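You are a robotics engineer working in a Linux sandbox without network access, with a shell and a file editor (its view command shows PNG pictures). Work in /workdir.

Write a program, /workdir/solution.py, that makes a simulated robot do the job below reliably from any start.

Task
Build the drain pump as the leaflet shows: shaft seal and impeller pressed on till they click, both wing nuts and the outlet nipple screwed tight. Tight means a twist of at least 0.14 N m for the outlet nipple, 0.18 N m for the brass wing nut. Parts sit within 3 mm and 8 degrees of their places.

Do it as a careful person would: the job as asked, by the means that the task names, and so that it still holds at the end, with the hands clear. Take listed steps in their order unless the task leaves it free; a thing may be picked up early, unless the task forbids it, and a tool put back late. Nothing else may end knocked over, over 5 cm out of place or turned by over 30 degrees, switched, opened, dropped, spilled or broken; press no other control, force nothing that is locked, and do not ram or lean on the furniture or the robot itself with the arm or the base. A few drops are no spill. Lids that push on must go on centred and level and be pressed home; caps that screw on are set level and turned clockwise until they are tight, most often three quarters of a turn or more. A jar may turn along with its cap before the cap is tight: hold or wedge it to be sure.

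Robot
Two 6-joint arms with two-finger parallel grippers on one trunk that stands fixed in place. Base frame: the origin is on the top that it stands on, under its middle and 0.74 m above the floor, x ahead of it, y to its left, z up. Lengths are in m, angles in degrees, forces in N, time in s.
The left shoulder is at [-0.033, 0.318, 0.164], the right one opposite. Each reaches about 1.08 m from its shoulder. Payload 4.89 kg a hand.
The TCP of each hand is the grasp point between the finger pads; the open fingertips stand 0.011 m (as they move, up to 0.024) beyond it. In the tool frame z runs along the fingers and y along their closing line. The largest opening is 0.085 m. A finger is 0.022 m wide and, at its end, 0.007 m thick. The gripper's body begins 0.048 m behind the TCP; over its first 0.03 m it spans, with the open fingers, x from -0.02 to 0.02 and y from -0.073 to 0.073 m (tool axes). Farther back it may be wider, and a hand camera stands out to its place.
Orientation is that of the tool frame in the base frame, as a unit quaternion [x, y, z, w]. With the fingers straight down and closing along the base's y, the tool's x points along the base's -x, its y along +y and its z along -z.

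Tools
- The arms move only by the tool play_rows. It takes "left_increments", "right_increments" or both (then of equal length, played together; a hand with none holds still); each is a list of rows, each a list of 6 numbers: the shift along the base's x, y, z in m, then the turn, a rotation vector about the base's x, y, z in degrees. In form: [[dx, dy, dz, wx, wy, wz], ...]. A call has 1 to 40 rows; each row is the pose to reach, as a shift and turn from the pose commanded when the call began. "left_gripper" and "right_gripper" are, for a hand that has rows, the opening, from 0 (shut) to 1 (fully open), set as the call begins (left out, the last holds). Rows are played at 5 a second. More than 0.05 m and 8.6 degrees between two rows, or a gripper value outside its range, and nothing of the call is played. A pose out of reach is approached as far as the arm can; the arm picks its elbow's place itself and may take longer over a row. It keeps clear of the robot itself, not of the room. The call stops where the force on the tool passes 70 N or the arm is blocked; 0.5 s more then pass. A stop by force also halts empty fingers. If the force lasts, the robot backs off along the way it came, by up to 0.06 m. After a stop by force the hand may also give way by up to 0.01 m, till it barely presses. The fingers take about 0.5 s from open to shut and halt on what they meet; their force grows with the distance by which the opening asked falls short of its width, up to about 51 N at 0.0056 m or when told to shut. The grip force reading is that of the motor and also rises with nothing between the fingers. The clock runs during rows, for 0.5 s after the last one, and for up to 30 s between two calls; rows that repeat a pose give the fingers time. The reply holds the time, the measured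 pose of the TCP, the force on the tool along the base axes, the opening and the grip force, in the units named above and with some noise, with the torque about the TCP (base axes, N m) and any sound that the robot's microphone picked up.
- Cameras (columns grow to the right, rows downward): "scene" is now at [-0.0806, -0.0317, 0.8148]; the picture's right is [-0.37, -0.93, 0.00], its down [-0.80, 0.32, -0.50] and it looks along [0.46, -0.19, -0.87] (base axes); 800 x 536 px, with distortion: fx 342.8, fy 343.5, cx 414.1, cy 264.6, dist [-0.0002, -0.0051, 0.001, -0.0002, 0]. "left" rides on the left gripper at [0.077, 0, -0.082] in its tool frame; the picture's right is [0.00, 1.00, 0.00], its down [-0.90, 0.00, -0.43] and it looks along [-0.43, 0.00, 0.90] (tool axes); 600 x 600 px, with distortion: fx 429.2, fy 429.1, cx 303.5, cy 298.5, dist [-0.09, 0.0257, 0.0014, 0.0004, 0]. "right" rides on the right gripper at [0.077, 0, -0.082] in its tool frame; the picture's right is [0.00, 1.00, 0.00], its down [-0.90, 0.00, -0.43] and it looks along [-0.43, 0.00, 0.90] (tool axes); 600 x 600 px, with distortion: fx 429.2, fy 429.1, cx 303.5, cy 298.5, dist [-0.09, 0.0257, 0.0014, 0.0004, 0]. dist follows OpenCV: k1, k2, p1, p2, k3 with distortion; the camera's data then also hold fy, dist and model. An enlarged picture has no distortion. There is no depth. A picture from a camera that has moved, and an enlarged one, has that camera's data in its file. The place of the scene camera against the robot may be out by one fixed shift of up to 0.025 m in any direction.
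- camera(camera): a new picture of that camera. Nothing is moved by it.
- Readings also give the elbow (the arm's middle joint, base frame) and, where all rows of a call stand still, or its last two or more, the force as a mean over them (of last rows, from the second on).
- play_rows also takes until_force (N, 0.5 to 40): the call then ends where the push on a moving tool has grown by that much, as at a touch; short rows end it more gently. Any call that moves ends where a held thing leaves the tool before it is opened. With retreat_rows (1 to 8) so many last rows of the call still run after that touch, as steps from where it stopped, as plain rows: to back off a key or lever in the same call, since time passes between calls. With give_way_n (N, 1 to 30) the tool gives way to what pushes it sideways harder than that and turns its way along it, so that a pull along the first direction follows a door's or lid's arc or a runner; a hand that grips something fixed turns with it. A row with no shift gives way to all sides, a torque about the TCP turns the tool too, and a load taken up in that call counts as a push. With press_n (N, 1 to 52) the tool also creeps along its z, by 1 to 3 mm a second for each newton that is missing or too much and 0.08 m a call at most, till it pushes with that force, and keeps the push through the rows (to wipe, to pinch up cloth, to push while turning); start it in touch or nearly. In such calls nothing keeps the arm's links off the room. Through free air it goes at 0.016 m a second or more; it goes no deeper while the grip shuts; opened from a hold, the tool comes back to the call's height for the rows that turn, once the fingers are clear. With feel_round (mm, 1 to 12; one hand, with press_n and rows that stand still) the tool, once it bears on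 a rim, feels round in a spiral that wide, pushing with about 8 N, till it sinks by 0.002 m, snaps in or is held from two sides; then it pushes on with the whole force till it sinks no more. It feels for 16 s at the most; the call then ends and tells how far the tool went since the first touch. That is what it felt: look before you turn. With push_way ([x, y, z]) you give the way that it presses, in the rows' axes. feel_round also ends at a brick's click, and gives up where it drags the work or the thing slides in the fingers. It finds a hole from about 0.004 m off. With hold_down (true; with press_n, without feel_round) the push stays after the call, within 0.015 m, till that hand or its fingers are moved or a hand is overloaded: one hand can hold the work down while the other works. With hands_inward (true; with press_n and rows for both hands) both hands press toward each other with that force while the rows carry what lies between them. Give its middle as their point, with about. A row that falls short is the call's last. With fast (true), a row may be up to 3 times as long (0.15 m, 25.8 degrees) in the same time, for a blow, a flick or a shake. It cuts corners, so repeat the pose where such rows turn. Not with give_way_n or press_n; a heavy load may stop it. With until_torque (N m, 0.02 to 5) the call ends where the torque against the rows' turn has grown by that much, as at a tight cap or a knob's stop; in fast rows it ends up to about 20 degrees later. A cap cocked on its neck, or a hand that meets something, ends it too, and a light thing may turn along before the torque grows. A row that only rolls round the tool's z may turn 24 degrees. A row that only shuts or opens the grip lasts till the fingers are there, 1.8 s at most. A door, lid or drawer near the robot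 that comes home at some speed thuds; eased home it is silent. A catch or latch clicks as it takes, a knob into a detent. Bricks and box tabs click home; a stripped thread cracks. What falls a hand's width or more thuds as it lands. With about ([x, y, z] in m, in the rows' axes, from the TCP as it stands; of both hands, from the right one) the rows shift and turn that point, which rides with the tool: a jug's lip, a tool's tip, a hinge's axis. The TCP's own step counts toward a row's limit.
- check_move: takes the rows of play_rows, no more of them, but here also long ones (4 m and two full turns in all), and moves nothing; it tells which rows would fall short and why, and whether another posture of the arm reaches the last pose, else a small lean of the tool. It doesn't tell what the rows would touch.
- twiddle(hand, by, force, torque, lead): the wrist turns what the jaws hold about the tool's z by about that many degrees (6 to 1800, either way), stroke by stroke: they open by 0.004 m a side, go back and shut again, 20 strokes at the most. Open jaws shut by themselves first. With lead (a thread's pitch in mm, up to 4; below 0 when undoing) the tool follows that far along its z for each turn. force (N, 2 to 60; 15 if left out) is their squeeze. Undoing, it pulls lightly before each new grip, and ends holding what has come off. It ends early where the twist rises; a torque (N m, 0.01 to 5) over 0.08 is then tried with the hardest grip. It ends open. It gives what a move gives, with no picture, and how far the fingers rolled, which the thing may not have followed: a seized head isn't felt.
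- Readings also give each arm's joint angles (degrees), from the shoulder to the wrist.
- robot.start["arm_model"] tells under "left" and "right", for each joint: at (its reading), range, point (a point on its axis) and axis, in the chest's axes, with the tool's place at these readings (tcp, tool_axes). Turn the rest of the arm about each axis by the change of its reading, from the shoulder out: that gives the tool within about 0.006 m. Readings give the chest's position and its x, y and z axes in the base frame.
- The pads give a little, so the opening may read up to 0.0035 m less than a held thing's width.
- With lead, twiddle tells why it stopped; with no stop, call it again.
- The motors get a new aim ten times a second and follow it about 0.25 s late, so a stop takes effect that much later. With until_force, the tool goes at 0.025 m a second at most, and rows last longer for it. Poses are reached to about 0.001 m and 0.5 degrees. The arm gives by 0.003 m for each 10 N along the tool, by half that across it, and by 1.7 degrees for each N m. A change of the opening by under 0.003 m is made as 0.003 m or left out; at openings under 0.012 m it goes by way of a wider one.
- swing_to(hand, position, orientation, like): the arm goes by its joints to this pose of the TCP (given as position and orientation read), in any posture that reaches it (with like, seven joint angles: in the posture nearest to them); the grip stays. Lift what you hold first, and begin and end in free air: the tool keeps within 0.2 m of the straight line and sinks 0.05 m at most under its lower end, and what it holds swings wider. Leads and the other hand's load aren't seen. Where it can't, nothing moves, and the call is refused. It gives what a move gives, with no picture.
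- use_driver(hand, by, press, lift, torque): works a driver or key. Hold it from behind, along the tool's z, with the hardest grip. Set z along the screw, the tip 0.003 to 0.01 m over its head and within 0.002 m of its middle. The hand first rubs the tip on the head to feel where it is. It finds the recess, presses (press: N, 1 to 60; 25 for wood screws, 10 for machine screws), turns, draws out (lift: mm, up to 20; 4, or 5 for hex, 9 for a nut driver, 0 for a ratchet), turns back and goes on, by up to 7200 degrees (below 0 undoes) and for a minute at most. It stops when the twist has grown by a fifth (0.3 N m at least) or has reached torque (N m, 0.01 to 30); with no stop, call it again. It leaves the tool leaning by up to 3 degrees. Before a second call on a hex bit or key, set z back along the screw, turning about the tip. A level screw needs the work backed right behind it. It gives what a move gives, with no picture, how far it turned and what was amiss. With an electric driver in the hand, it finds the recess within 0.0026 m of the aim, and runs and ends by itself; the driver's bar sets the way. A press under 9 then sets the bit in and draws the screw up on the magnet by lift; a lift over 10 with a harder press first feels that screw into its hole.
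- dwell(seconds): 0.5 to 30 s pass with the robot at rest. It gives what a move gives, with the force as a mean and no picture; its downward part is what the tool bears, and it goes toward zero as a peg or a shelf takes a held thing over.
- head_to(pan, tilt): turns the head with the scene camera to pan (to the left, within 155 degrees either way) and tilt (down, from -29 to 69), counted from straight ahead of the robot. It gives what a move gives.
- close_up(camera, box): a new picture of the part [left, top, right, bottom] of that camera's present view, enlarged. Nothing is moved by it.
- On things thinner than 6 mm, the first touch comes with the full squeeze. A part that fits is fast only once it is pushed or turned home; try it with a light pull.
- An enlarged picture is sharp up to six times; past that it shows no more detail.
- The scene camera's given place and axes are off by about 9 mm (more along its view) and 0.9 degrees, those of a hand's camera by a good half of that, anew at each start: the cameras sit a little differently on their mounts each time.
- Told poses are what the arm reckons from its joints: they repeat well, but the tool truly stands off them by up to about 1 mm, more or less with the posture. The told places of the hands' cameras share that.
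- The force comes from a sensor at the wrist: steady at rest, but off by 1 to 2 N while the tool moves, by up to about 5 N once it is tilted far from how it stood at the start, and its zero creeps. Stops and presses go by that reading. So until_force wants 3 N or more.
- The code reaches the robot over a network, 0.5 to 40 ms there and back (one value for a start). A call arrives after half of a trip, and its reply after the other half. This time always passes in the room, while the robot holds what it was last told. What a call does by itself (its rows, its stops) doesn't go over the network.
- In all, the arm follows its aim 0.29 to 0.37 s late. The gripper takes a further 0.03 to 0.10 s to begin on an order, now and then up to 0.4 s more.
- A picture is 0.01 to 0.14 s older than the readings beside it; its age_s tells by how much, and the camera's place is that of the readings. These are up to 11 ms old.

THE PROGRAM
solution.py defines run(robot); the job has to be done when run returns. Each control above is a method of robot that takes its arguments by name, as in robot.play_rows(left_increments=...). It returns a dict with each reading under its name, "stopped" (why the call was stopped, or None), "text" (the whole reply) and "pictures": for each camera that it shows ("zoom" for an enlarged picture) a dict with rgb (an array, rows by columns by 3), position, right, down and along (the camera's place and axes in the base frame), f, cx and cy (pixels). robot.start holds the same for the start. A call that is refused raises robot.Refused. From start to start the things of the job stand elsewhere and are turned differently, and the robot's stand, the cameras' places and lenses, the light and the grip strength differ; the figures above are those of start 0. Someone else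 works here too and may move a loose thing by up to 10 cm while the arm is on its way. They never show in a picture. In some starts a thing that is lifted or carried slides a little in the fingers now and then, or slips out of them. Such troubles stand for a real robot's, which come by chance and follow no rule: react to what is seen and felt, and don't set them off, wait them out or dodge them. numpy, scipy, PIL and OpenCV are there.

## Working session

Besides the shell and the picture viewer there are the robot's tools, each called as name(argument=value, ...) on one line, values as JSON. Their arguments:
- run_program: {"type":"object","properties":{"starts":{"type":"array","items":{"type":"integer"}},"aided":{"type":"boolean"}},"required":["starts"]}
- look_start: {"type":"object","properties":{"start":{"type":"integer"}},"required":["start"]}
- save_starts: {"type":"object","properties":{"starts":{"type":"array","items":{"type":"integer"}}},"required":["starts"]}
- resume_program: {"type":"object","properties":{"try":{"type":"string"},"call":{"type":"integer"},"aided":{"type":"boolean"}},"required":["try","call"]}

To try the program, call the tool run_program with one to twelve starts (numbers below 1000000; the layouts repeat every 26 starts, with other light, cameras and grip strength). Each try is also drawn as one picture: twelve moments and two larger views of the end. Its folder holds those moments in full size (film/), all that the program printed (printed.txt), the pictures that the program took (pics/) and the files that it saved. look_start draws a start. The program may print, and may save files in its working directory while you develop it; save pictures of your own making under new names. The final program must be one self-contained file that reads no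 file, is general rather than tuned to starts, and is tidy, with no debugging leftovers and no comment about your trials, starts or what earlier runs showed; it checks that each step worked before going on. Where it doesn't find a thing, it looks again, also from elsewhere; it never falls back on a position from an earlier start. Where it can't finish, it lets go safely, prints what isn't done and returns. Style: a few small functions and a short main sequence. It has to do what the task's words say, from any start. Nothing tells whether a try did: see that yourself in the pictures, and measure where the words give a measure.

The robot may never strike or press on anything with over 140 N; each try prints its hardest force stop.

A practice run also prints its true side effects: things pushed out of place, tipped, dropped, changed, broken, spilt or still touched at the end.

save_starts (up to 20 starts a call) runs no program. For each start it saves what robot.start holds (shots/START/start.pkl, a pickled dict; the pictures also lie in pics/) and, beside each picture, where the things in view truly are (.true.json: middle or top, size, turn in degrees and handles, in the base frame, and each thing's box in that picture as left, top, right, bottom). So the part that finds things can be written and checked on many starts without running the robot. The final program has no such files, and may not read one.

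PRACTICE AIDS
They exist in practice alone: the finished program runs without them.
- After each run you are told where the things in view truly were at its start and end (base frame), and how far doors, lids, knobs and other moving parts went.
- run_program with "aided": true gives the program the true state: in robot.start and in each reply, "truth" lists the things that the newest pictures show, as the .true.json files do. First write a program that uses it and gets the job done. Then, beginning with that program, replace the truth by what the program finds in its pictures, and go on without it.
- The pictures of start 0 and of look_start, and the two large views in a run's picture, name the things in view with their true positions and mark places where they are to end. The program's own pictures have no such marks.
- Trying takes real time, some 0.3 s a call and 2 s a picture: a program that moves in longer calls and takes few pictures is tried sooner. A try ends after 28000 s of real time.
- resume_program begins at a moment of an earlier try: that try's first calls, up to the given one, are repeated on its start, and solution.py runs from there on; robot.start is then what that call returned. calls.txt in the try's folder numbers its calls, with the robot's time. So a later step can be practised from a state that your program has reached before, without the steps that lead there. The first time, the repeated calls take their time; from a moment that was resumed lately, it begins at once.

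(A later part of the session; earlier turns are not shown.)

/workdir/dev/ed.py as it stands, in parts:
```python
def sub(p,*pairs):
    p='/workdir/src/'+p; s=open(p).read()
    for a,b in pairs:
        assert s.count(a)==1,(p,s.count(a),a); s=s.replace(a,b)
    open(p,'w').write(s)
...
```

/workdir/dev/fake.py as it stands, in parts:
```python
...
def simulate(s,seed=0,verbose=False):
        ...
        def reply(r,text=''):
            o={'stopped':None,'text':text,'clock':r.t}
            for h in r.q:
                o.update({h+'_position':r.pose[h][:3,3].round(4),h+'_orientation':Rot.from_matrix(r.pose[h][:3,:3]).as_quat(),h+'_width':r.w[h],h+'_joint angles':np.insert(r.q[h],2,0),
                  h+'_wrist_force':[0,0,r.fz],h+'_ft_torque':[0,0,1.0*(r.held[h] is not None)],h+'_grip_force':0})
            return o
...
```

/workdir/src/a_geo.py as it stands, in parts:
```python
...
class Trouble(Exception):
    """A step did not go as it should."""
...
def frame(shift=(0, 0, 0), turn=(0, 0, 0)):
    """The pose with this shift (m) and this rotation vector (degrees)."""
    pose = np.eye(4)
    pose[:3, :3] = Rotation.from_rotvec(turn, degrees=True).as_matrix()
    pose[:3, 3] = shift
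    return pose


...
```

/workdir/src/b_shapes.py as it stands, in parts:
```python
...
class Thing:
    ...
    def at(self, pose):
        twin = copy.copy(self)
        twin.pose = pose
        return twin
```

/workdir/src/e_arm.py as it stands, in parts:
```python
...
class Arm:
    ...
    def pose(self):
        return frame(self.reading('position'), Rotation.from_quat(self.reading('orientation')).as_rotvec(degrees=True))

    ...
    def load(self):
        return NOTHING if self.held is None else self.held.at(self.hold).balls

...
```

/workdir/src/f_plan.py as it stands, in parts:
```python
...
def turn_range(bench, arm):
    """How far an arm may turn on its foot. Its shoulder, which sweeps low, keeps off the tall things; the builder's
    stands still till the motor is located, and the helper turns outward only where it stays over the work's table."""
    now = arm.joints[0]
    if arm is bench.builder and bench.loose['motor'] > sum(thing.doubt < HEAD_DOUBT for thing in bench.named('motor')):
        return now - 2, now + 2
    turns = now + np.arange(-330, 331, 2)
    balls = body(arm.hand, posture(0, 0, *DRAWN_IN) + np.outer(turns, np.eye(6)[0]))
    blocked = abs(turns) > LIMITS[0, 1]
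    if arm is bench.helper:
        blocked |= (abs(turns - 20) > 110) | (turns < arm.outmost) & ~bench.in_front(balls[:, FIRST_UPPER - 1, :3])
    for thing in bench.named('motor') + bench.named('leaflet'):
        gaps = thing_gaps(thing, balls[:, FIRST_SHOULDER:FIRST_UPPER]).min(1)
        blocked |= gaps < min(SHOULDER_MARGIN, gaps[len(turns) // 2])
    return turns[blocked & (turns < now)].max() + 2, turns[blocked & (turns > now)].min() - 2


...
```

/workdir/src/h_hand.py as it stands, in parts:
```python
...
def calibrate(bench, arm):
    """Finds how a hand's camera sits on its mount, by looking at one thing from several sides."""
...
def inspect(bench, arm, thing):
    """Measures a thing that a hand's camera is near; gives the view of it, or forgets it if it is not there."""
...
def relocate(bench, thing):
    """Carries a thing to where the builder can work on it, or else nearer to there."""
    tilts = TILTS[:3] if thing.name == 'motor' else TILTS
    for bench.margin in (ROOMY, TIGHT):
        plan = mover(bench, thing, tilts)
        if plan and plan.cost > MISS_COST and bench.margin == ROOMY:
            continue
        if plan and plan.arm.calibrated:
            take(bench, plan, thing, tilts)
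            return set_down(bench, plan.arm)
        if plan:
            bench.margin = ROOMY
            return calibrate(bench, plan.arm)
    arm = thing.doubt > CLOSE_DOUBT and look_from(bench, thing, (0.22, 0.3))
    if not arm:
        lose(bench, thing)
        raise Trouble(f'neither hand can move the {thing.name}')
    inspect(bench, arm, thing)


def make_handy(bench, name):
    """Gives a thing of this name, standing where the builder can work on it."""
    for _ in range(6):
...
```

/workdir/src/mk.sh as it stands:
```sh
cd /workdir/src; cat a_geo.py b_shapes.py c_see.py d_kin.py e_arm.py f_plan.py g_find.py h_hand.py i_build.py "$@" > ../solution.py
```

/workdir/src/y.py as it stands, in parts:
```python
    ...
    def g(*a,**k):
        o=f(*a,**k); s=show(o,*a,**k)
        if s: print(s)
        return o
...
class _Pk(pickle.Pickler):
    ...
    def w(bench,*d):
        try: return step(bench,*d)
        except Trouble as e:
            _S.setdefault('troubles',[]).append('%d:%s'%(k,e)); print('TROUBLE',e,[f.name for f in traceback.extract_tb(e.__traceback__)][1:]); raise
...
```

```bash
cd /workdir && sed -n '330,$p' src/i_build.py | head -40; cat dev/fks.sh; ls dev; cat dev/fk.py 2>/dev/null || cat dev/fake*.py; nproc; free -g; df -h /workdir | tail -1
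```

```text
        if arm.held:
            bench.loose[arm.held.name] += 1
            lose(bench, release(arm))


def recover(bench):
    """Gets ready to try a step again; a pump that is still open is stood ready anew."""
    free_hands(bench)
    if bench.pump and bench.loose['ring']:
        stand_motor(bench)


def withdraw(bench):
    """Ends with the hands empty and high; what cannot be carried to a free spot is let down where it is."""
    for _ in range(2):
        with contextlib.suppress(Trouble):
            free_hands(bench)
    for arm in (bench.builder, bench.helper):
        with contextlib.suppress(Trouble):
            if arm.holding:
                lower(arm, 0)
                release(arm)
            arm.lift(max(0.3 - arm.pose[2, 3], 0))


def attempt(bench, step, *details):
    """Does a step, trying again where it goes wrong."""
    for tries in range(12):
        try:
            if tries:
                recover(bench)
            return step(bench, *details)
        except Trouble as trouble:
            print(f'Setback: {trouble}.')
            last = trouble
    raise last


STEPS = (('raise the hands', raise_hands),
         ('find the parts', find_parts),
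cd /workdir; sh dev/fk.sh "$@" > fake/all.txt 2>&1
python3 - <<'P'
import re
t=open('/workdir/fake/all.txt').read()
for b in re.split(r'(?m)^(?=L\d+ )',t)[1:]:
    h=b.split('\n')[0]; print(' '.join(h.split()[:4]),h[h.rfind('} {')+2:],'|',' '.join('%s:%s%s'%(n,a[0],x) for n,a,x in re.findall(r'take (\w+) by (\w+) tilt (\d+)',b)),'|',*sorted(set(re.findall(r'(?:TROUBLE|Gave|CRASH)[^;\n]{0,70}',b))), b[-300:] if 'CRASH' in b else '')
P
an1.py
an2.py
an3.py
data.py
det.py
dims.py
dims2.py
dims3.py
ed.py
ev.py
fake.py
feas.py
feas2.py
fit1.pkl
fit2.pkl
fk.sh
fks.sh
holds.py
kin.py
lf.py
lf2.py
lg.sh
noway.py
plot.py
st.py
stage.py
sum.py
t.py
t1.py
t106.py
t2.py
t3.py
t4.py
t5.py
vis.py
why.py
"""Kinematic stand-in for the robot, with truth-based perception: tests the planning only."""
import sys,time,pickle,traceback,numpy as np
sys.path.insert(0,'/workdir/dev')
from data import *
from scipy.spatial.transform import Rotation as Rot
MODS='a_geo b_shapes c_see d_kin e_arm f_plan g_find h_hand i_build'.split()
def simulate(s,seed=0,verbose=False):
    g=lib(*MODS); G=type('G',(),g); frame=g['frame']; inv=np.linalg.inv; rng=np.random.default_rng(seed)
    st=pickle.load(open(f'/workdir/shots/{s}/start.pkl','rb'))
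    T=[g['Thing'](g['KINDS'][t['name'].split()[-1]],tpose(g,t)) for t in L[s]]
    if not any(t.name=='leaflet' for t in T): T.append(g['Thing'](g['KINDS']['leaflet'],frame((-.174,.079,0),(0,0,85))))
    for t in T: t.mounted=False
    log=[]
    class R:
        Refused=type('Refused',(Exception,),{})
        def __init__(r):
            r.start=st; r.q={h:np.delete(np.array(st[h+'_joint angles'],float),2) for h in ('left','right')}
            r.pose={h:frame(st[h+'_position'])@frame(turn=Rot.from_quat(st[h+'_orientation']).as_rotvec(degrees=True)) for h in r.q}
            r.w={h:.085 for h in r.q}; r.held={h:None for h in r.q}; r.t=0; r.pan=0; r.worst={}; r.pics=0; r.fz=0; r.calls=0; r.hs=[]; r.step=''; r.turns={h:[999,-999] for h in r.q}
        def reply(r,text=''):
            o={'stopped':None,'text':text,'clock':r.t}
            for h in r.q:
                o.update({h+'_position':r.pose[h][:3,3].round(4),h+'_orientation':Rot.from_matrix(r.pose[h][:3,:3]).as_quat(),h+'_width':r.w[h],h+'_joint angles':np.insert(r.q[h],2,0),
                  h+'_wrist_force':[0,0,r.fz],h+'_ft_torque':[0,0,1.0*(r.held[h] is not None)],h+'_grip_force':0})
            return o
        def check(r,h):
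            o='left' if h=='right' else 'right'; held=r.held[h]
            B=g['body'](h,r.q[h],r.w[h],held[0].at(held[1]).balls if held else g['NOTHING'])[0]
            def note(k,v):
                if v<r.worst.get(k,(9,))[0]: r.worst[k]=(round(float(v),3),r.step,round(r.t))
            note(h+'-arm',g['ball_gaps'](B,g['body'](o,r.q[o],r.w[o])[0]).min()); note(h+'-mast',g['ball_gaps'](B,g['MAST']).min())
            r.turns[h]=[min(r.turns[h][0],round(r.q[h][0])),max(r.turns[h][1],round(r.q[h][0]))]
            for t in T:
                if any(x and x[0] is t for x in r.held.values()): continue
                gaps=g['thing_gaps'](t,B); near=g['apart'](t.pose,r.pose[h])<(.125 if t.mounted or t.name in('motor','board') else .06) and t.name!='leaflet'
                note(h+'-'+t.name,gaps[6:58 if near else None].min())
        def play_rows(r,**k):
            h='left' if 'left_increments' in k else 'right'; rows=np.array(k[h+'_increments']); assert 1<=len(rows)<=40,len(rows); r.calls+=1
            if h+'_gripper' in k:
                w=k[h+'_gripper']*.085
                if r.held[h] and w>r.w[h]+.003:
                    t=r.held[h][0]; r.held[h]=None; t.pose=g['upright'](t.pose)
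                    if t.pose[2,3]<.03: t.pose[2,3]=0; log.append('put %s %s by %s'%(t.name,t.pose[:2,3].round(2),h))
                    else:
                        t.mounted=True; t.pose[2,3]={'ring':.0655,'ball':.096,'seal':.071,'impeller':.083,'housing':.0712}.get(t.name,t.pose[2,3])
                if not r.held[h]:
                    r.w[h]=w
                    for t in T:
                        gr=g['THREADS'][t.name].grip if t.mounted and t.name in g['THREADS'] else g['GRIPS'].get(t.name)
                        if gr and w<gr.width*.001:
                            p=(inv(t.pose)@r.pose[h]@frame((0,0,g['fingertips'](gr.width*.001))))[:3,3]*1000
                            if abs(np.hypot(*p[:2])-gr.aside)<7 and abs(p[2]-gr.tips)<(4 if t.name=='motor' else 9) and (not t.mounted or t.name in('nut','nipple')):
                                r.held[h]=(t,inv(r.pose[h])@t.pose); r.w[h]=gr.width*.001
                                if not t.mounted: log.append('take %s by %s tilt %.0f'%(t.name,h,180-g['lean'](r.pose[h])))
            p0=r.pose[h]; prev=p0; r.fz=-5 if abs(rows[-1][2]-.0025)<1e-6 else r.fz if not rows.any() else 0
            for row in rows:
                p=g['displaced'](p0,row); d=g['difference'](prev,p)
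                pure=np.linalg.norm(d[:3])<1e-6 and np.linalg.norm(np.cross(d[3:],p[:3,2]))<.5
                assert np.linalg.norm(d[:3])<=.05 and np.linalg.norm(d[3:])<=(24 if pure else 8.6),('row too long',d)
                q=g['joints_for'](h,p)[0]
                if abs(r.q[h][1]+83)<25 and abs(r.q[h][0])>150: q=r.q[h]
                assert np.isfinite(q).all(),('unreachable',h,r.step,r.q[h].round(),p[:3,3])
                assert abs(q-r.q[h]).max()<30,('jump',h,r.step,q.round(),r.q[h].round())
                r.q[h]=q; r.pose[h]=prev=p; r.t+=.2
                if r.held[h]: r.held[h][0].pose=p@r.held[h][1]
                r.check(h)
                if r.held[h] and not r.held[h][0].mounted and g['apart'](p,next(t for t in T if t.name=='motor').pose)>(-1 if r.held[h][0].name=='motor' else .12): r.hs.append(r.held[h][0].pose[2,3])
            r.t+=.5
            return r.reply('heard: snap' if 'press_n' in k else '')
        def swing_to(r,hand,position,orientation,like):
            r.q[hand]=np.delete(like,2); r.pose[hand]=g['links'](hand,r.q[hand])[-1][0]; r.t+=4; return r.reply()
        def head_to(r,pan,tilt): r.pan=pan; r.t+=2; return r.reply()
        def close_up(r,camera,box):
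            r.pics+=1
            if camera=='scene':
                a,b=np.radians(r.pan),np.radians(69); al=np.array([np.cos(a)*np.cos(b),np.sin(a)*np.cos(b),-np.sin(b)]); ri=np.array([np.sin(a),-np.cos(a),0])
                pos=np.array([-.14,0,.82])+.06*np.array([np.cos(a),np.sin(a),0]); f,cx,cy,W=343,414,265,800
            else:
                P=r.pose[camera]; pos=g['carry'](P,g['CAMERA']); al=P[:3,:3]@g['SIGHT']; ri=P[:3,1]; f,cx,cy,W=429,300,300,600
            k=W/(box[2]-box[0])
            return {'pictures':{'zoom':dict(rgb=np.zeros((int(k*(box[3]-box[1])),W,3),np.uint8),f=f*k,cx=(cx-box[0])*k,cy=(cy-box[1])*k,position=pos,right=ri,down=np.cross(al,ri),along=al)}}
    robot=R()
    def visible(view,t):
        keep=view.screens; view.screens=[x for x in T if x.name=='leaflet' and x is not t]
        v=view.shows(g['carry'](t.pose,t.shape.edges[:,:3])).mean(); view.screens=keep; return v
    def noisy(view,t):
        e=.02 if view.tool is None else .004
        return g['Thing'](t.kind,frame((*rng.normal(0,e,2),0))@t.pose,score=.7)
    g['look_closer']=lambda *a:None
    g['sightings']=lambda view,kind,area,pl:[noisy(view,t) for t in T if t.name==kind.name and not t.mounted and t.pose[2,3]<.03 and visible(view,t)>.75 and (t.pose[:2,3]>area[0]).all() and (t.pose[:2,3]<area[1]).all() and not(view.tool is None and t.name in('nut','seal','ball','board') and rng.random()<.4)]
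    g['leaflet_in']=lambda view,guess=None:next((noisy(view,t) for t in T if t.name=='leaflet' and visible(view,t)>.3),None)
    def track(views,thing,reach,turns=(0,),freedom=None,needs=0):
        t=min((t for t in T if t.name==thing.name),key=lambda t:g['apart'](t.pose,thing.pose))
        if t.mounted: return True
        if g['apart'](t.pose,thing.pose)>reach+.004 or max(visible(v,t) for v in views)<.2: log.append('UNSEEN %s %.2f'%(t.name,visible(views[-1],t))); return False
        thing.pose,thing.doubt=t.pose.copy(),.002; return True
    g['track']=g['locate']=track
    g['align']=lambda views,thing:(log.append('cal on %s %d views, vis %s'%(thing.name,len(views),round(min(visible(v,next(t for t in T if t.name==thing.name)) for v in views),1))),track(views,thing,.05))[1]*1.
    g['measure_hold']=lambda bench,arm:robot.held[arm.hand] is not None
    g['tinted']=lambda *a:True; g['red_on_seat']=lambda b:1.*any(t.name=='ring' and t.mounted for t in T)
    att=g['attempt']
    def attempt(bench,step,*d):
        def wrapped(bench,*d):
            robot.step=step.__name__+str(d[:1] if d and isinstance(d[0],str) else '')
            try: step(bench,*d)
            except g['Trouble'] as e: log.append('TROUBLE %s: %s'%(robot.step,e)); raise
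            if step.__name__ in('find_parts','stand_motor'): log.append('%s t=%.0f'%(robot.step,robot.t))
        robot.bench=bench
        return att(bench,wrapped,*d)
    g['attempt']=attempt; g['print']=lambda *a:log.append(' '.join(map(str,a))[:110])
    t0=time.process_time()
    try: g['run'](robot)
    except Exception as e: log.append('CRASH '+traceback.format_exc()[-900:])
    m=next(t for t in L[s] if 'motor' in t['name'])['centre']
    print(f'L{s} t={robot.t:.0f} h={np.percentile(robot.hs or [0],[50,90,100]).round(2).tolist()}'.replace(', ','/')+f' cpu={time.process_time()-t0:.0f} motor {m[:2]} r={np.hypot(m[0]-.06,m[1]+.42):.2f} turns {robot.turns}',{k:v for k,v in robot.worst.items() if v[0]<(.02 if 'arm' in k else .004)})
    print('    '+'; '.join(l for l in log if verbose or not (l.startswith('take') and l.endswith('right tilt 0') and 'motor' not in l)),flush=True)
    return g,robot,T
if __name__=='__main__':
    for s in map(int,sys.argv[1:]): simulate(s)
2
               total        used        free      shared  buff/cache   available
Mem:               3           0           3           0           0           3
Swap:              0           0           0
/dev/vda        252G  4.9G   77G   7% /
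```

```bash
cd /workdir && cat dev/fk.sh dev/ed.py && python - <<'E'
import sys; sys.path.insert(0,'dev')
from ed import *
sub('f_plan.py',("turns = now + np.arange(-330, 331, 2)","turns = now + np.arange(-540, 541, 2)"))
sub('h_hand.py',("""        raise Trouble(f'neither hand can move the {thing.name}')
    inspect(bench, arm, thing)
""","""        raise Trouble(f'neither hand can move the {thing.name}')
    if thing.name == 'motor' and not arm.calibrated:
        calibrate(bench, arm)
    else:
        inspect(bench, arm, thing)
"""))
E
python - <<'E'
import pickle,numpy as np
for s in range(26):
    st=pickle.load(open(f'/workdir/shots/{s}/start.pkl','rb')); print(s,st['left_joint angles'][:2],st['right_joint angles'][:2],end=' | ')
E
```

```text
cd /workdir; export OMP_NUM_THREADS=1 OPENBLAS_NUM_THREADS=1
echo ${@:-$(seq 0 25)} | tr ' ' '\n' | xargs -P2 -I{} sh -c 'timeout 280 python3 dev/fake.py {} > fake/{}.txt 2>&1'
for s in ${@:-$(seq 0 25)}; do cat fake/$s.txt; done
def sub(p,*pairs):
    p='/workdir/src/'+p; s=open(p).read()
    for a,b in pairs:
        assert s.count(a)==1,(p,s.count(a),a); s=s.replace(a,b)
    open(p,'w').write(s)
def cut(p,a,b,new):
    p='/workdir/src/'+p; s=open(p).read(); i=s.index(a); j=s.index(b,i) if b else len(s)
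    open(p,'w').write(s[:i]+new+s[j:])
0 [42.5, 9.8] [-73.5, -9.7] | 1 [28.2, 20.5] [-74.2, -11.8] | 2 [32.4, 11.8] [-98.2, -19.2] | 3 [42.5, 9.5] [-94.5, -15.9] | 4 [-38.9, -15.6] [40.5, 7.1] | 5 [38.1, 18.9] [-50.6, -15.9] | 6 [41.6, 8.4] [-30.6, -4.4] | 7 [37.2, 17.5] [-29.0, -26.5] | 8 [40.5, 7.1] [14.3, 0.3] | 9 [39.7, 20.2] [-26.6, -24.1] | 10 [-36.8, -16.2] [35.1, 14.9] | 11 [36.8, 17.0] [0.4, 14.4] | 12 [42.2, 9.3] [-49.4, -6.2] | 13 [41.9, 8.8] [-73.9, -11.1] | 14 [36.6, 16.9] [-72.6, -8.5] | 15 [28.2, 20.4] [-39.8, -25.1] | 16 [34.0, 13.6] [-93.3, -14.4] | 17 [39.9, 20.5] [-37.8, -37.3] | 18 [42.0, 8.9] [-23.2, -40.9] | 19 [38.2, 5.1] [-41.6, -32.0] | 20 [40.7, 7.3] [-73.6, -10.6] | 21 [34.3, 14.1] [157.1, -83.1] | 22 [39.1, 19.7] [-49.2, -21.1] | 23 [37.6, 18.0] [-72.7, 7.1] | 24 [41.7, 9.5] [-33.5, -17.6] | 25 [28.5, 20.9] [-32.8, 0.2] | 
```

```bash
cd /workdir && python - <<'E'
import sys; sys.path.insert(0,'dev')
from ed import *
sub('f_plan.py',("np.arange(-540, 541, 2)","np.arange(-360, 361, 2)"))
s=open('dev/fake.py').read()
s=s.replace("    for t in T: t.mounted=False\n","""    for t in T: t.mounted=False
    def room(t,pose):
        B=t.at(pose).balls
        return min([g['ball_gaps'](B,np.c_[g['FEET'],(0,0,0),(.06,.08,.08)]).min()]+[g['thing_gaps'](o,B).min() for o in T if o is not t and not(o.name=='ring' and t.name=='board')])
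""")
s=s.replace("            r.t+=.5\n            return r.reply('heard","""            r.t+=.5
            if seed and r.held[h] and not r.held[h][0].mounted and len(rows)>6 and 'about' not in k and rng.random()<.035:
                t=r.held[h][0]
                for i in range(200):
                    p=frame((*rng.normal(0,.01+.0004*i,2),0))@g['on_table'](t.pose)
                    if room(t,p)>.003: break
                t.pose=p; r.held[h]=None; r.w[h]=getattr(r.bench,'builder' if h=='right' else 'helper').asked; log.append('DROP %s %s'%(t.name,p[:2,3].round(2)))
            elif seed and len(rows)>12 and rng.random()<.025:
                C=[t for t in T if not t.mounted and t.name not in('leaflet','board','ring') and not any(x and x[0] is t for x in r.held.values()) and not(t.name=='motor' and any(x.mounted for x in T))]
                if C:
                    t=C[rng.integers(len(C))]; a=rng.uniform(0,6.3); p=frame(rng.uniform(.03,.1)*np.array([np.cos(a),np.sin(a),0]))@t.pose@g['spin'](rng.uniform(-20,20))
                    if room(t,p)>.01 and min(g['ball_gaps'](t.at(p).balls,g['body'](x,r.q[x],r.w[x])[0]).min() for x in r.q)>.03: t.pose=p; log.append('MOVE %s %s'%(t.name,p[:2,3].round(2)))
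            return r.reply('heard""")
s=s.replace("    for s in map(int,sys.argv[1:]): simulate(s)","    for s in map(int,sys.argv[1:]): simulate(s%26,s if s>25 else 0)")
s=s.replace("print(f'L{s} t=","print(f'L{seed or s} t=")
open('dev/fake.py','w').write(s)
E
sed -i 's/timeout 280/timeout 600/' dev/fk.sh; time sh dev/fks.sh $(seq 26 51) | cut -c1-420
```

```text
L26 t=651 h=[0.03/0.1/0.16] cpu=17 {} | seal:r12 impeller:r35 impeller:r24 nipple:r12 | TROUBLE lay_housing: the housing slipped from the fingers TROUBLE lay_on_shaft('impeller',): the impeller slipped from the fingers TROUBLE start_thread('nipple',): the nipple was not where it had been seen 
L27 t=615 h=[0.04/0.05/0.1] cpu=14 {} | impeller:r24 nipple:r24 | TROUBLE lay_ball: the ball slipped from the fingers TROUBLE start_thread('nipple',): the nipple was not where it had been seen 
L28 t=750 h=[0.03/0.07/0.14] cpu=28 {} | seal:r24 impeller:r24 nut:r12 ball:r35 nipple:r35 | TROUBLE lay_ball: the ball slipped from the fingers TROUBLE lay_ball: the ball was not where it had been seen TROUBLE lay_on_shaft('impeller',): the impeller slipped from the fingers TROUBLE start_thread('nipple',): the nipple was not where it had been seen 
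L29 t=835 h=[0.04/0.15/0.22] cpu=39 {} | motor:r0 seal:r12 impeller:r12 nut:r24 | TROUBLE start_thread('nipple',): the nipple was not where it had been seen TROUBLE start_thread('nut',): the nut slipped from the fingers TROUBLE start_thread('nut',): the nut was not where it had been seen 
L30 t=658 h=[0.02/0.06/0.16] cpu=19 {} | impeller:r12 ring:r12 housing:r12 nut:r24 nipple:r12 | 
L31 t=642 h=[0.04/0.11/0.15] cpu=19 {} | motor:r0 seal:r24 impeller:r24 ring:r12 | 
L32 t=552 h=[0.03/0.11/0.16] cpu=12 {} | impeller:r12 | TROUBLE start_thread('nut',): the nut was not where it had been seen 
L33 t=516 h=[0.04/0.1/0.16] cpu=11 {} |  | TROUBLE start_thread('nipple',): the nipple was not where it had been seen TROUBLE start_thread('nut',): the nut was not where it had been seen 
L34 t=794 h=[0.07/0.14/0.19] cpu=26 {} | motor:l0 seal:r35 | TROUBLE lay_ball: the ball was not where it had been seen TROUBLE lay_housing: the housing slipped from the fingers TROUBLE start_thread('nut',): the nut was not where it had been seen 
L35 t=572 h=[0.02/0.04/0.11] cpu=13 {} | ring:r24 | TROUBLE lay_ball: the ball was not where it had been seen TROUBLE lay_ring: the ring slipped from the fingers 
L36 t=709 h=[0.03/0.07/0.17] cpu=31 {} | ring:r24 housing:l24 nut:r35 nut:r45 ball:r12 nipple:r12 | TROUBLE start_thread('nipple',): the nipple slipped from the fingers TROUBLE start_thread('nut',): the nut slipped from the fingers 
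L37 t=728 h=[0.03/0.04/0.1] cpu=22 {} | motor:l0 seal:r35 impeller:r12 ring:l0 nut:r12 ball:r35 | TROUBLE start_thread('nut',): the nut was not where it had been seen 
L38 t=633 h=[0.04/0.07/0.15] cpu=16 {} | motor:l0 ball:r24 | TROUBLE lay_on_shaft('impeller',): the impeller was not where it had been see TROUBLE start_thread('nipple',): the nipple was not where it had been seen TROUBLE start_thread('nut',): the nut was not where it had been seen 
L39 t=596 h=[0.04/0.07/0.11] cpu=15 {} | nut:r24 ball:r24 nipple:r24 | TROUBLE start_thread('nipple',): the nipple slipped from the fingers 
L40 t=606 h=[0.04/0.04/0.1] cpu=53 {} | impeller:r12 housing:r24 ball:r12 | Gave up: neither hand can move the ball. Not done: put the ball in TROUBLE lay_ball: neither hand can move the ball TROUBLE lay_ball: the ball slipped from the fingers TROUBLE lay_ball: the ball was not where it had been seen TROUBLE lay_ball: there is no room for the fingers round the ball TROUBLE lay_housing: the housing slipped from the fi
L41 t=607 h=[0.03/0.04/0.08] cpu=17 {} | seal:r35 impeller:r12 nut:r12 nipple:r24 | TROUBLE start_thread('nut',): there is no room for the fingers round the nut 
L42 t=708 h=[0.03/0.07/0.19] cpu=20 {} | seal:r12 impeller:l12 impeller:l12 nut:r12 | TROUBLE lay_housing: the housing was not where it had been seen TROUBLE lay_on_shaft('impeller',): the impeller slipped from the fingers TROUBLE lay_on_shaft('seal',): the seal slipped from the fingers 
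L43 t=668 h=[0.04/0.14/0.18] cpu=23 {} | motor:l0 impeller:r24 ball:r12 | TROUBLE lay_ball: the ball was not where it had been seen TROUBLE start_thread('nut',): the nut was not where it had been seen 
L44 t=611 h=[0.03/0.12/0.17] cpu=21 {} | motor:r12 impeller:r12 | 
L45 t=703 h=[0.03/0.12/0.21] cpu=24 {'right-leaflet': (0.001, "lay_on_shaft('impeller',)", 164)} | motor:l0 impeller:r24 impeller:r24 nut:r12 ball:r24 | TROUBLE lay_on_shaft('impeller',): the impeller slipped from the fingers 
L46 t=609 h=[0.03/0.05/0.13] cpu=17 {} | impeller:r12 housing:r12 nut:r24 | TROUBLE lay_housing: the housing slipped from the fingers TROUBLE start_thread('nipple',): the nipple was not where it had been seen 
L47 t=633 h=[0.03/0.08/0.16] cpu=17 {} | motor:l0 seal:r12 impeller:r24 | 
L48 t=581 h=[0.04/0.07/0.16] cpu=13 {} | seal:r12 impeller:r24 | TROUBLE start_thread('nipple',): the nipple was not where it had been seen 
L49 t=551 h=[0.03/0.05/0.1] cpu=13 {} | seal:r12 impeller:r35 | TROUBLE start_thread('nipple',): the nipple was not where it had been seen 
L50 t=555 h=[0.02/0.05/0.11] cpu=13 {} | seal:r24 nut:r12 | TROUBLE start_thread('nipple',): the nipple was not where it had been seen TROUBLE start_thread('nut',): the nut was not where it had been seen 
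L51 t=653 h=[0.04/0.08/0.18] cpu=18 {} | motor:l0 seal:r12 impeller:r35 ball:r12 | TROUBLE start_thread('nipple',): the nipple was not where it had been seen 
real	4m41.932s
user	8m46.185s
sys	0m16.396s
```

```bash
cd /workdir && cat > dev/fz.py <<'E'
import re,sys,collections
a,b=map(int,sys.argv[1:3]); n=0; C=collections.Counter()
for s in range(a,b):
    try: t=open(f'/workdir/fake/{s}.txt').read()
    except OSError: continue
    n+=1; h=t.split('\n')[0]; near=h[h.rfind('} {')+2:]
    C.update(set(re.sub(r'motor|seal|impeller|ring|housing|nut|ball|nipple','X',x) for x in re.findall(r'Setback: ([^;]*)',t)))
    if not t.strip(): print(s,'TIMEOUT')
    elif 'CRASH' in t: print(s,'CRASH',re.findall(r'in (\w+)\n',t)[-4:],t.strip().split('\n')[-1][:200])
    elif 'Gave' in t: print(s,re.search('Gave[^.]*',t)[0],near)
    elif near!='{}': print(s,near)
print(n,dict(C))
E
sh dev/fk.sh $(seq 52 363) > /dev/null 2>&1; python dev/fz.py 26 364
```

```text
Still running in the background as job /tmp/bash_jobs.1000/6655bbe51873 (pid 4771).
```

```bash
cd /workdir && sleep 570; python dev/fz.py 26 364
```

```text
40 Gave up: neither hand can move the ball {}
45 {'right-leaflet': (0.001, "lay_on_shaft('impeller',)", 164)}
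63 Gave up: neither hand can move the ball {}
67 Gave up: neither hand can move the nut {}
70 Gave up: there is no room for the fingers round the nipple {}
83 {'right-nipple': (-0.001, "start_thread('nut',)", 415)}
86 Gave up: neither hand can move the ball {'right-leaflet': (0.0, 'lay_housing', 386)}
101 CRASH ['reach_deeper', 'shift', 'play', 'play_rows'] AssertionError: ('unreachable', 'right', 'lay_ring', array([ 48., -10., 149., 139.,  90., 173.]), array([ 0.14599041, -0.11846076,  0.04450068]))
109 Gave up: neither hand can move the ball {}
141 {'right-mast': (-0.003, "lay_on_shaft('seal',)", 133)}
142 Gave up: the nut slipped from the fingers {}
160 {'right-nut': (0.001, 'lay_housing', 176)}
166 {'right-arm': (0.015, "start_thread('nut',)", 401)}
178 TIMEOUT
179 TIMEOUT
154 {'the X was not where it had been seen.': 107, 'the X slipped from the fingers.': 79, 'there is no room for the fingers round the X.': 10, 'neither hand can move the X.': 7, 'found no X.': 1}
```

```bash
cd /workdir && for s in 40 63 67 70 86 109 141 142; do echo "== $s"; head -1 fake/$s.txt | cut -c1-120; tr ';' '\n' < fake/$s.txt | grep -E "DROP|MOVE|put motor|Gave" | tr '\n' ';' | cut -c1-500; echo; done; sleep 500
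```

```text
== 40
L40 t=606 h=[0.04/0.04/0.1] cpu=53 motor [0.379, -0.487] r=0.33 turns {'left': [15, 37], 'right': [-85, 60]} {}
 DROP housing [ 0.23 -0.48]; MOVE ball [ 0.2  -0.22]; DROP ball [ 0.35 -0.55]; Gave up: neither hand can move the ball. Not done: put the ball in;

== 63
L63 t=722 h=[0.03/0.07/0.21] cpu=138 motor [0.141, -0.276] r=0.17 turns {'left': [37, 128], 'right': [-35, 135]} {}
 put motor [ 0.17 -0.09] by left; DROP seal [ 0.29 -0.18]; DROP nut [ 0.35 -0.34]; MOVE nipple [ 0.12 -0.2 ]; MOVE ball [-0.07  0.07]; DROP ball [ 0.11 -0.08]; Gave up: neither hand can move the ball. Not done: put the ball in;

== 67
L67 t=333 h=[0.04/0.05/0.08] cpu=43 motor [0.296, -0.278] r=0.28 turns {'left': [0, 105], 'right': [-40, 90]} {}
 DROP seal [ 0.2  -0.16]; DROP nut [ 0.38 -0.24]; Gave up: neither hand can move the nut. Not done: start the first wing nut;

== 70
L70 t=627 h=[0.03/0.11/0.17] cpu=68 motor [0.227, -0.313] r=0.20 turns {'left': [42, 105], 'right': [-41, 64]} {}
 put motor [0.23 0.15] by right; MOVE nut [ 0.41 -0.45]; MOVE nipple [ 0.63 -0.5 ]; DROP nipple [0.27 0.09]; Gave up: there is no room for the fingers round the nipple. Not done: start the nipple;

== 86
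L86 t=813 h=[0.05/0.14/0.18] cpu=145 motor [0.173, -0.295] r=0.17 turns {'left': [9, 120], 'right': [-60, 156]} {'right-
    MOVE seal [ 0.07 -0.28]; put motor [0.14 0.18] by left; MOVE ball [ 0.27 -0.29]; DROP housing [ 0.28 -0.07]; DROP ball [0.1  0.13]; Gave up: neither hand can move the ball. Not done: put the ball in;

== 109
L109 t=659 h=[0.04/0.11/0.17] cpu=145 motor [0.297, -0.376] r=0.24 turns {'left': [38, 120], 'right': [-51, 72]} {}
 MOVE seal [ 0.3  -0.07]; put motor [0.23 0.12] by right; MOVE nut [ 0.45 -0.37]; DROP ball [0.2  0.18]; Gave up: neither hand can move the ball. Not done: put the ball in;

== 141
L141 t=905 h=[0.03/0.05/0.11] cpu=36 motor [0.141, -0.276] r=0.17 turns {'left': [0, 105], 'right': [-9, 135]} {'right-m
 put motor [ 0.17 -0.15] by left; DROP ring [0.05 0.14]; DROP nut [ 0.18 -0.07]; MOVE ball [-0.13  0.04]; MOVE ball [-0.17  0.07];

== 142
L142 t=602 h=[0.04/0.04/0.06] cpu=21 motor [0.245, -0.417] r=0.19 turns {'left': [15, 69], 'right': [-51, 105]} {}
 DROP motor [ 0.31 -0.3 ]; DROP nut [ 0.3  -0.38]; MOVE nipple [ 0.56 -0.37]; MOVE nipple [ 0.52 -0.46]; Gave up: the nut slipped from the fingers. Not done: start the second wing nut;
```

```bash
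cd /workdir && cat fake/142.txt | cut -c1-1800; cat fake/141.txt | cut -c1-1500; python dev/fz.py 170 364
```

```text
L142 t=602 h=[0.04/0.04/0.06] cpu=21 motor [0.245, -0.417] r=0.19 turns {'left': [15, 69], 'right': [-51, 105]} {}
    find_parts t=24; cal on motor 4 views, vis 1.0; take motor by left tilt 0; DROP motor [ 0.31 -0.3 ]; TROUBLE stand_motor: the motor slipped from the fingers; Setback: the motor slipped from the fingers.; cal on motor 4 views, vis 1.0; stand_motor t=96; DROP nut [ 0.3  -0.38]; TROUBLE start_thread('nut',): the nut slipped from the fingers; Setback: the nut slipped from the fingers.; TROUBLE start_thread('nut',): the nut slipped from the fingers; Setback: the nut slipped from the fingers.; TROUBLE start_thread('nut',): the nut slipped from the fingers; Setback: the nut slipped from the fingers.; TROUBLE start_thread('nut',): the nut slipped from the fingers; Setback: the nut slipped from the fingers.; TROUBLE start_thread('nut',): the nut slipped from the fingers; Setback: the nut slipped from the fingers.; TROUBLE start_thread('nut',): the nut slipped from the fingers; Setback: the nut slipped from the fingers.; MOVE nipple [ 0.56 -0.37]; TROUBLE start_thread('nut',): the nut slipped from the fingers; Setback: the nut slipped from the fingers.; TROUBLE start_thread('nut',): the nut slipped from the fingers; Setback: the nut slipped from the fingers.; TROUBLE start_thread('nut',): the nut slipped from the fingers; Setback: the nut slipped from the fingers.; TROUBLE start_thread('nut',): the nut slipped from the fingers; Setback: the nut slipped from the fingers.; TROUBLE start_thread('nut',): the nut slipped from the fingers; Setback: the nut slipped from the fingers.; TROUBLE start_thread('nut',): the nut slipped from the fingers; Setback: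 the nut slipped from the fingers.; MOVE nipple [ 0.52 -0.46]; TROUBLE start_thread('nut',): the nut slipped from the fingers; Setback: the nut slipped from the fingers.; Gave up: the nut slipped from the fingers. Not done: start th
L141 t=905 h=[0.03/0.05/0.11] cpu=36 motor [0.141, -0.276] r=0.17 turns {'left': [0, 105], 'right': [-9, 135]} {'right-mast': (-0.003, "lay_on_shaft('seal',)", 133)}
    find_parts t=29; cal on motor 4 views, vis 1.0; take motor by left tilt 0; put motor [ 0.17 -0.15] by left; cal on motor 4 views, vis 1.0; stand_motor t=102; take seal by right tilt 35; put seal [0.17 0.  ] by right; take impeller by right tilt 12; put impeller [-0.07 -0.15] by right; take ring by left tilt 0; DROP ring [0.05 0.14]; TROUBLE lay_ring: the ring slipped from the fingers; Setback: the ring slipped from the fingers.; DROP nut [ 0.18 -0.07]; TROUBLE start_thread('nut',): the nut slipped from the fingers; Setback: the nut slipped from the fingers.; MOVE ball [-0.13  0.04]; take nut by right tilt 12; put nut [ 0.32 -0.24] by right; MOVE ball [-0.17  0.07]; take nut by right tilt 35; put nut [ 0.35 -0.33] by right; UNSEEN ball 0.00; TROUBLE lay_ball: the ball was not where it had been seen; Setback: the ball was not where it had been seen.; take ball by left tilt 0; put ball [ 0.35 -0.33] by left; TROUBLE lay_ball: there is no room for the fingers round the ball; Setback: there is no room for the fingers round the ball.; take ball by right tilt 12; put ball [ 0.35 -0.33] by right; TROUBLE lay_ball: there is no room for the fingers round the ball; Setback: there is no room for the fingers round the ball.; take ball by right tilt 12; put ball [ 0.35 -0.33] by right; TROUBLE lay_ball: there is no room for the fingers round the ball; Setback: there is no room for the fingers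 round the ball.; take ball by right tilt 12; put ball [ 0.35 -0.33] by right; take nipple by r
182 TIMEOUT
185 Gave up: neither hand can move the ball {}
199 Gave up: the nut slipped from the fingers {}
212 Gave up: the nut could not be brought within reach {'right-arm': (0.019, "start_thread('nut',)", 1479), 'left-arm': (0.019, "start_thread('nut',)", 1480)}
217 Gave up: the nut slipped from the fingers {}
219 Gave up: the left arm has no free way {}
229 TIMEOUT
230 TIMEOUT
61 {'the X was not where it had been seen.': 38, 'the X slipped from the fingers.': 28, 'there is no room for the fingers round the X.': 2, 'neither hand can move the X.': 1, 'found no X.': 1, 'the X could not be brought within reach.': 1, 'the left arm has no free way.': 1}
```

```bash
cd /workdir && for s in 212 219; do head -1 fake/$s.txt | cut -c1-150; tail -1 fake/$s.txt | tr ';' '\n' | grep -v Setback | uniq -c | head -40 | tr -s ' ' | tr '\n' ';' | cut -c1-1500; echo; done; sleep 570
```

```text
L212 t=1481 h=[0.01/0.03/0.15] cpu=245 motor [0.216, 0.003] r=0.45 turns {'left': [-75, 30], 'right': [26, 109]} {'right-arm': (0.019, "start_thread('
 1 MOVE nipple [0.17 0.24]; 1 find_parts t=23; 1 cal on motor 4 views, vis 1.0; 1 stand_motor t=43; 1 UNSEEN nipple 0.00; 1 take impeller by right tilt 12; 1 put impeller [0.11 0.15] by right; 1 take ring by right tilt 12; 1 put ring [0.11 0.15] by right; 1 take housing by right tilt 12; 1 put housing [ 0.17 -0.18] by right; 1 DROP housing [0.3 0.03]; 1 TROUBLE lay_housing: the housing slipped from the fingers; 1 take nut by right tilt 24; 1 DROP nut [0.05 0.22]; 1 TROUBLE start_thread('nut',): the nut slipped from the fingers; 1 take nut by right tilt 24; 1 put nut [0.05 0.21] by right; 1 take nut by right tilt 24; 1 put nut [0.05 0.21] by right; 1 take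 nut by right tilt 24; 1 put nut [0.05 0.21] by right; 1 take nut by right tilt 24; 1 put nut [0.05 0.21] by right; 1 take nut by right tilt 24; 1 put nut [0.05 0.21] by right; 1 take nut by right tilt 24; 1 put nut [0.05 0.21] by right; 1 TROUBLE start_thread('nut',): the nut could not be brought within reach; 1 take nut by right tilt 24; 1 put nut [0.05 0.21] by right; 1 take nut by right tilt 24; 1 put nut [0.05 0.21] by right; 1 take nut by right tilt 24; 1 put nut [0.05 0.21] by right; 1 take nut by right tilt 24; 1 put nut [0.05 0.21] by right; 1 take nut by right tilt 24; 1 put nut [0.05 0.21] by right; 1 take nut by right tilt 24;

L219 t=670 h=[0.03/0.05/0.12] cpu=90 motor [0.141, -0.276] r=0.17 turns {'left': [37, 129], 'right': [-90, 135]} {}
 1 find_parts t=29; 1 cal on motor 4 views, vis 1.0; 1 take motor by left tilt 0; 1 put motor [ 0.17 -0.09] by left; 1 cal on motor 4 views, vis 1.0; 1 stand_motor t=99; 1 take seal by right tilt 35; 1 put seal [0.05 0.21] by right; 1 DROP seal [ 0.19 -0.21]; 1 TROUBLE lay_on_shaft('seal',): the seal slipped from the fingers; 1 take seal by right tilt 12; 1 put seal [ 0.32 -0.18] by right; 1 take impeller by right tilt 12; 1 put impeller [-0.07 -0.15] by right; 1 take ring by left tilt 0; 1 put ring [0.08 0.15] by left; 1 MOVE nipple [ 0.01 -0.14]; 1 take nut by right tilt 35; 1 DROP nut [ 0.34 -0.33]; 1 TROUBLE start_thread('nut',): the nut slipped from the fingers; 1 take ball by right tilt 35; 1 DROP ball [ 0.09 -0.07]; 1 TROUBLE lay_ball: the ball slipped from the fingers; 11 TROUBLE lay_ball: the left arm has no free way; 1 Gave up: the left arm has no free way. Not done: put the ball in; 1 start the nipple; 1 run the nipple down; 1 tight;
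```

```bash
cd /workdir && python dev/fz.py 170 364
```

```text
182 TIMEOUT
185 Gave up: neither hand can move the ball {}
199 Gave up: the nut slipped from the fingers {}
212 Gave up: the nut could not be brought within reach {'right-arm': (0.019, "start_thread('nut',)", 1479), 'left-arm': (0.019, "start_thread('nut',)", 1480)}
217 Gave up: the nut slipped from the fingers {}
219 Gave up: the left arm has no free way {}
232 {'right-nipple': (-0.0, "start_thread('nut',)", 287)}
253 Gave up: the nut slipped from the fingers {}
266 Gave up: neither hand can move the impeller {}
271 {'right-mast': (-0.003, "lay_on_shaft('seal',)", 133)}
275 Gave up: neither hand can move the nut {}
279 {'right-mast': (0.003, 'lay_housing', 297)}
286 Gave up: neither hand can move the nut {}
294 Gave up: found no nut {}
301 Gave up: neither hand can move the nut {}
303 Gave up: there is no room for the fingers round the nut {}
305 Gave up: found no ring {}
309 CRASH ['reach_deeper', 'shift', 'play', 'play_rows'] AssertionError: ('unreachable', 'right', 'lay_ring', array([ 48., -10., 149., 139.,  90., 173.]), array([ 0.14602454, -0.11848466,  0.04445632]))
323 Gave up: the left arm has no free way {}
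330 Gave up: neither hand can move the motor {}
343 Gave up: found no impeller {}
346 Gave up: the nut could not be brought within reach {}
347 Gave up: neither hand can move the ball {}
354 Gave up: there is no room for the fingers round the nut {}
357 TIMEOUT
361 TIMEOUT
192 {'the X was not where it had been seen.': 123, 'the X slipped from the fingers.': 91, 'there is no room for the fingers round the X.': 14, 'neither hand can move the X.': 7, 'found no X.': 6, 'the X could not be brought within reach.': 2, 'the left arm has no free way.': 2}
```

```bash
cd /workdir && sleep 120; cat > dev/fl.sh <<'E'
for s in "$@"; do head -1 /workdir/fake/$s.txt | cut -c1-130; tail -1 /workdir/fake/$s.txt | tr ';' '\n' | grep -v -E "Setback|cal on|t=" | sed 's/TROUBLE [^:]*: /!/' | uniq -c | head -${N:-24} | sed 's/^ *1 //' | tr -s ' ' | tr '\n' ';' | cut -c1-${W:-800}; echo; done
E
sh dev/fl.sh 294 305 343 330 346 323 266 279 2>&1; python dev/fz.py 355 364; cat dev/plot.py | head -40
```

```text
L294 t=2601 h=[0.06/0.11/0.15] cpu=140 motor [0.173, -0.295] r=0.17 turns {'left': [0, 130], 'right': [-123, 137]} {}
 MOVE nut [ 0.24 -0.61]; take motor by left tilt 0; put motor [0.14 0.18] by left; take seal by right tilt 35; put seal [ 0.35 -0.39] by right; UNSEEN nut 0.00; DROP housing [0.25 0.24]; !the housing slipped from the fingers; take housing by left tilt 0; put housing [ 0.35 -0.33] by left; MOVE nut [ 0.18 -0.65]; UNSEEN nut 0.00; !the nut was not where it had been seen; MOVE nut [ 0.24 -0.72]; MOVE nipple [ 0.52 -0.34]; !found no nut; MOVE ball [ 0.24 -0.24]; 2 !found no nut; MOVE ball [ 0.32 -0.29]; !found no nut; MOVE nut [ 0.2 -0.73]; MOVE ball [ 0.29 -0.24]; MOVE nut [ 0.17 -0.76]; !found no nut;

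L305 t=2335 h=[0.03/0.08/0.18] cpu=100 motor [0.213, -0.339] r=0.17 turns {'left': [-15, 120], 'right': [-144, 163]} {}
 take motor by left tilt 0; put motor [0.23 0.12] by left; UNSEEN impeller 0.00; take impeller by right tilt 24; put impeller [ 0.26 -0.21] by right; DROP ring [0.33 0.2 ]; !the ring slipped from the fingers; 4 !found no ring; MOVE ball [ 0.18 -0.44]; !found no ring; MOVE nipple [ 0.64 -0.62]; MOVE nut [ 0.47 -0.44]; !found no ring; MOVE nut [ 0.54 -0.41]; !found no ring; MOVE housing [ 0.72 -0.52]; !found no ring; MOVE nut [ 0.39 -0.34]; MOVE nut [ 0.62 -0.44]; MOVE ball [ 0.22 -0.44]; MOVE nipple [ 0.72 -0.59]; !found no ring; MOVE housing [ 0.64 -0.57]; MOVE nut [ 0.37 -0.42];

L343 t=1941 h=[0.03/0.1/0.14] cpu=100 motor [0.297, -0.376] r=0.24 turns {'left': [15, 130], 'right': [-144, 127]} {}
 MOVE impeller [ 0.17 -0.39]; UNSEEN impeller 0.59; take motor by right tilt 0; put motor [0.23 0.12] by right; take seal by right tilt 12; put seal [ 0.23 -0.06] by right; UNSEEN impeller 0.09; !the impeller was not where it had been seen; take impeller by right tilt 35; put impeller [ 0.29 -0.24] by right; DROP impeller [0.34 0.17]; !the impeller slipped from the fingers; MOVE nut [ 0.49 -0.43]; !found no impeller; MOVE nipple [ 0.46 -0.3 ]; MOVE housing [ 0.65 -0.56]; MOVE nut [ 0.49 -0.49]; MOVE nipple [ 0.45 -0.33]; 3 !found no impeller; MOVE nipple [ 0.5 -0.35]; !found no impeller; MOVE housing [ 0.62 -0.56]; MOVE nipple [ 0.47 -0.33]; MOVE nut [ 0.42 -0.42];

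L330 t=163 h=[0.03/0.13/0.14] cpu=13 motor [0.227, -0.313] r=0.20 turns {'left': [42, 105], 'right': [-23, 66]} {}
 take motor by right tilt 12; DROP motor [0.12 0.03]; !the motor slipped from the fingers; 7 !neither hand can move the motor; MOVE nut [ 0.45 -0.52]; 4 !neither hand can move the motor; Gave up: neither hand can move the motor. Not done: stand the motor ready; put the seal on; press the seal hom;

L346 t=1527 h=[0.01/0.03/0.14] cpu=154 motor [0.173, -0.295] r=0.17 turns {'left': [15, 120], 'right': [-72, 156]} {}
 take motor by left tilt 0; DROP motor [ 0.16 -0.18]; !the motor slipped from the fingers; take seal by right tilt 35; put seal [ 0.35 -0.39] by right; UNSEEN nut 0.00; take nut by left tilt 24; put nut [ 0.35 -0.51] by left; take nut by left tilt 24; put nut [ 0.35 -0.51] by left; take nut by left tilt 24; put nut [ 0.35 -0.51] by left; take nut by left tilt 24; put nut [ 0.35 -0.51] by left; take nut by left tilt 24; put nut [ 0.35 -0.51] by left; take nut by left tilt 24; put nut [ 0.35 -0.51] by left; !the nut could not be brought within reach; take nut by left tilt 24; put nut [ 0.35 -0.51] by left; take nut by left tilt 24; put nut [ 0.35 -0.51] by left; take nut by left tilt 24;

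L323 t=659 h=[0.04/0.11/0.23] cpu=156 motor [0.141, -0.276] r=0.17 turns {'left': [37, 129], 'right': [-9, 129]} {}
 take motor by left tilt 0; put motor [ 0.17 -0.09] by left; take seal by right tilt 35; put seal [0.08 0.18] by right; take impeller by right tilt 12; put impeller [0.08 0.21] by right; take ring by left tilt 0; put ring [0.08 0.15] by left; DROP housing [ 0.27 -0.18]; !the housing slipped from the fingers; take nut by right tilt 35; put nut [ 0.35 -0.33] by right; MOVE nipple [ 0.09 -0.18]; take ball by right tilt 35; DROP ball [ 0.1 -0.06]; !the ball slipped from the fingers; 11 !the left arm has no free way; Gave up: the left arm has no free way. Not done: put the ball in; start the nipple; run the nipple down; tight;

L266 t=161 h=[0.03/0.11/0.15] cpu=18 motor [0.298, -0.252] r=0.29 turns {'left': [0, 42], 'right': [-31, 74]} {}
 take impeller by right tilt 12; put impeller [0.2 0.09] by right; DROP impeller [ 0.28 -0.09]; !the impeller slipped from the fingers; !neither hand can move the impeller; !there is no room for the fingers round the impeller; 5 !neither hand can move the impeller; !there is no room for the fingers round the impeller; !neither hand can move the impeller; !there is no room for the fingers round the impeller; !neither hand can move the impeller; Gave up: neither hand can move the impeller. Not done: put the impeller on; press the impeller home; lay the r;

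L279 t=750 h=[0.03/0.12/0.22] cpu=34 motor [0.213, -0.339] r=0.17 turns {'left': [-15, 129], 'right': [-42, 105]} {'right-mast': (
 take motor by left tilt 0; put motor [0.23 0.12] by left; UNSEEN impeller 0.00; DROP seal [0.32 0.08]; !the seal slipped from the fingers; put seal [0.08 0.18] by right; take impeller by right tilt 24; put impeller [ 0.26 -0.21] by right; DROP housing [0.09 0.06]; !the housing slipped from the fingers; take nut by right tilt 12; put nut [ 0.35 -0.39] by right; MOVE nipple [ 0.6 -0.7]; take ball by right tilt 24; put ball [ 0.35 -0.45] by right; UNSEEN nipple 0.00; !the nipple was not where it had been seen; The pump is built.;

9 {'the X slipped from the fingers.': 4, 'the X was not where it had been seen.': 6, 'found no X.': 1, 'there is no room for the fingers round the X.': 1}
from st import *
def plot(b,name,extra=()):
    im=np.full((900,900,3),255,np.uint8); px=lambda p:(int(450-p[1]*550),int(620-p[0]*550))
    for p in b.ground: cv2.circle(im,px(p),1,(200,200,200),-1)
    for f in G.FEET: cv2.circle(im,px(f),int(.064*550),(0,0,0),1)
    for t in b.things:
        for p in G.carry(t.pose,t.shape.edges[:,:3]): cv2.circle(im,px(p),1,(0,0,200),-1)
    for p in extra: cv2.circle(im,px(p),3,(0,160,0),-1)
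    cv2.imwrite(name,im)
```

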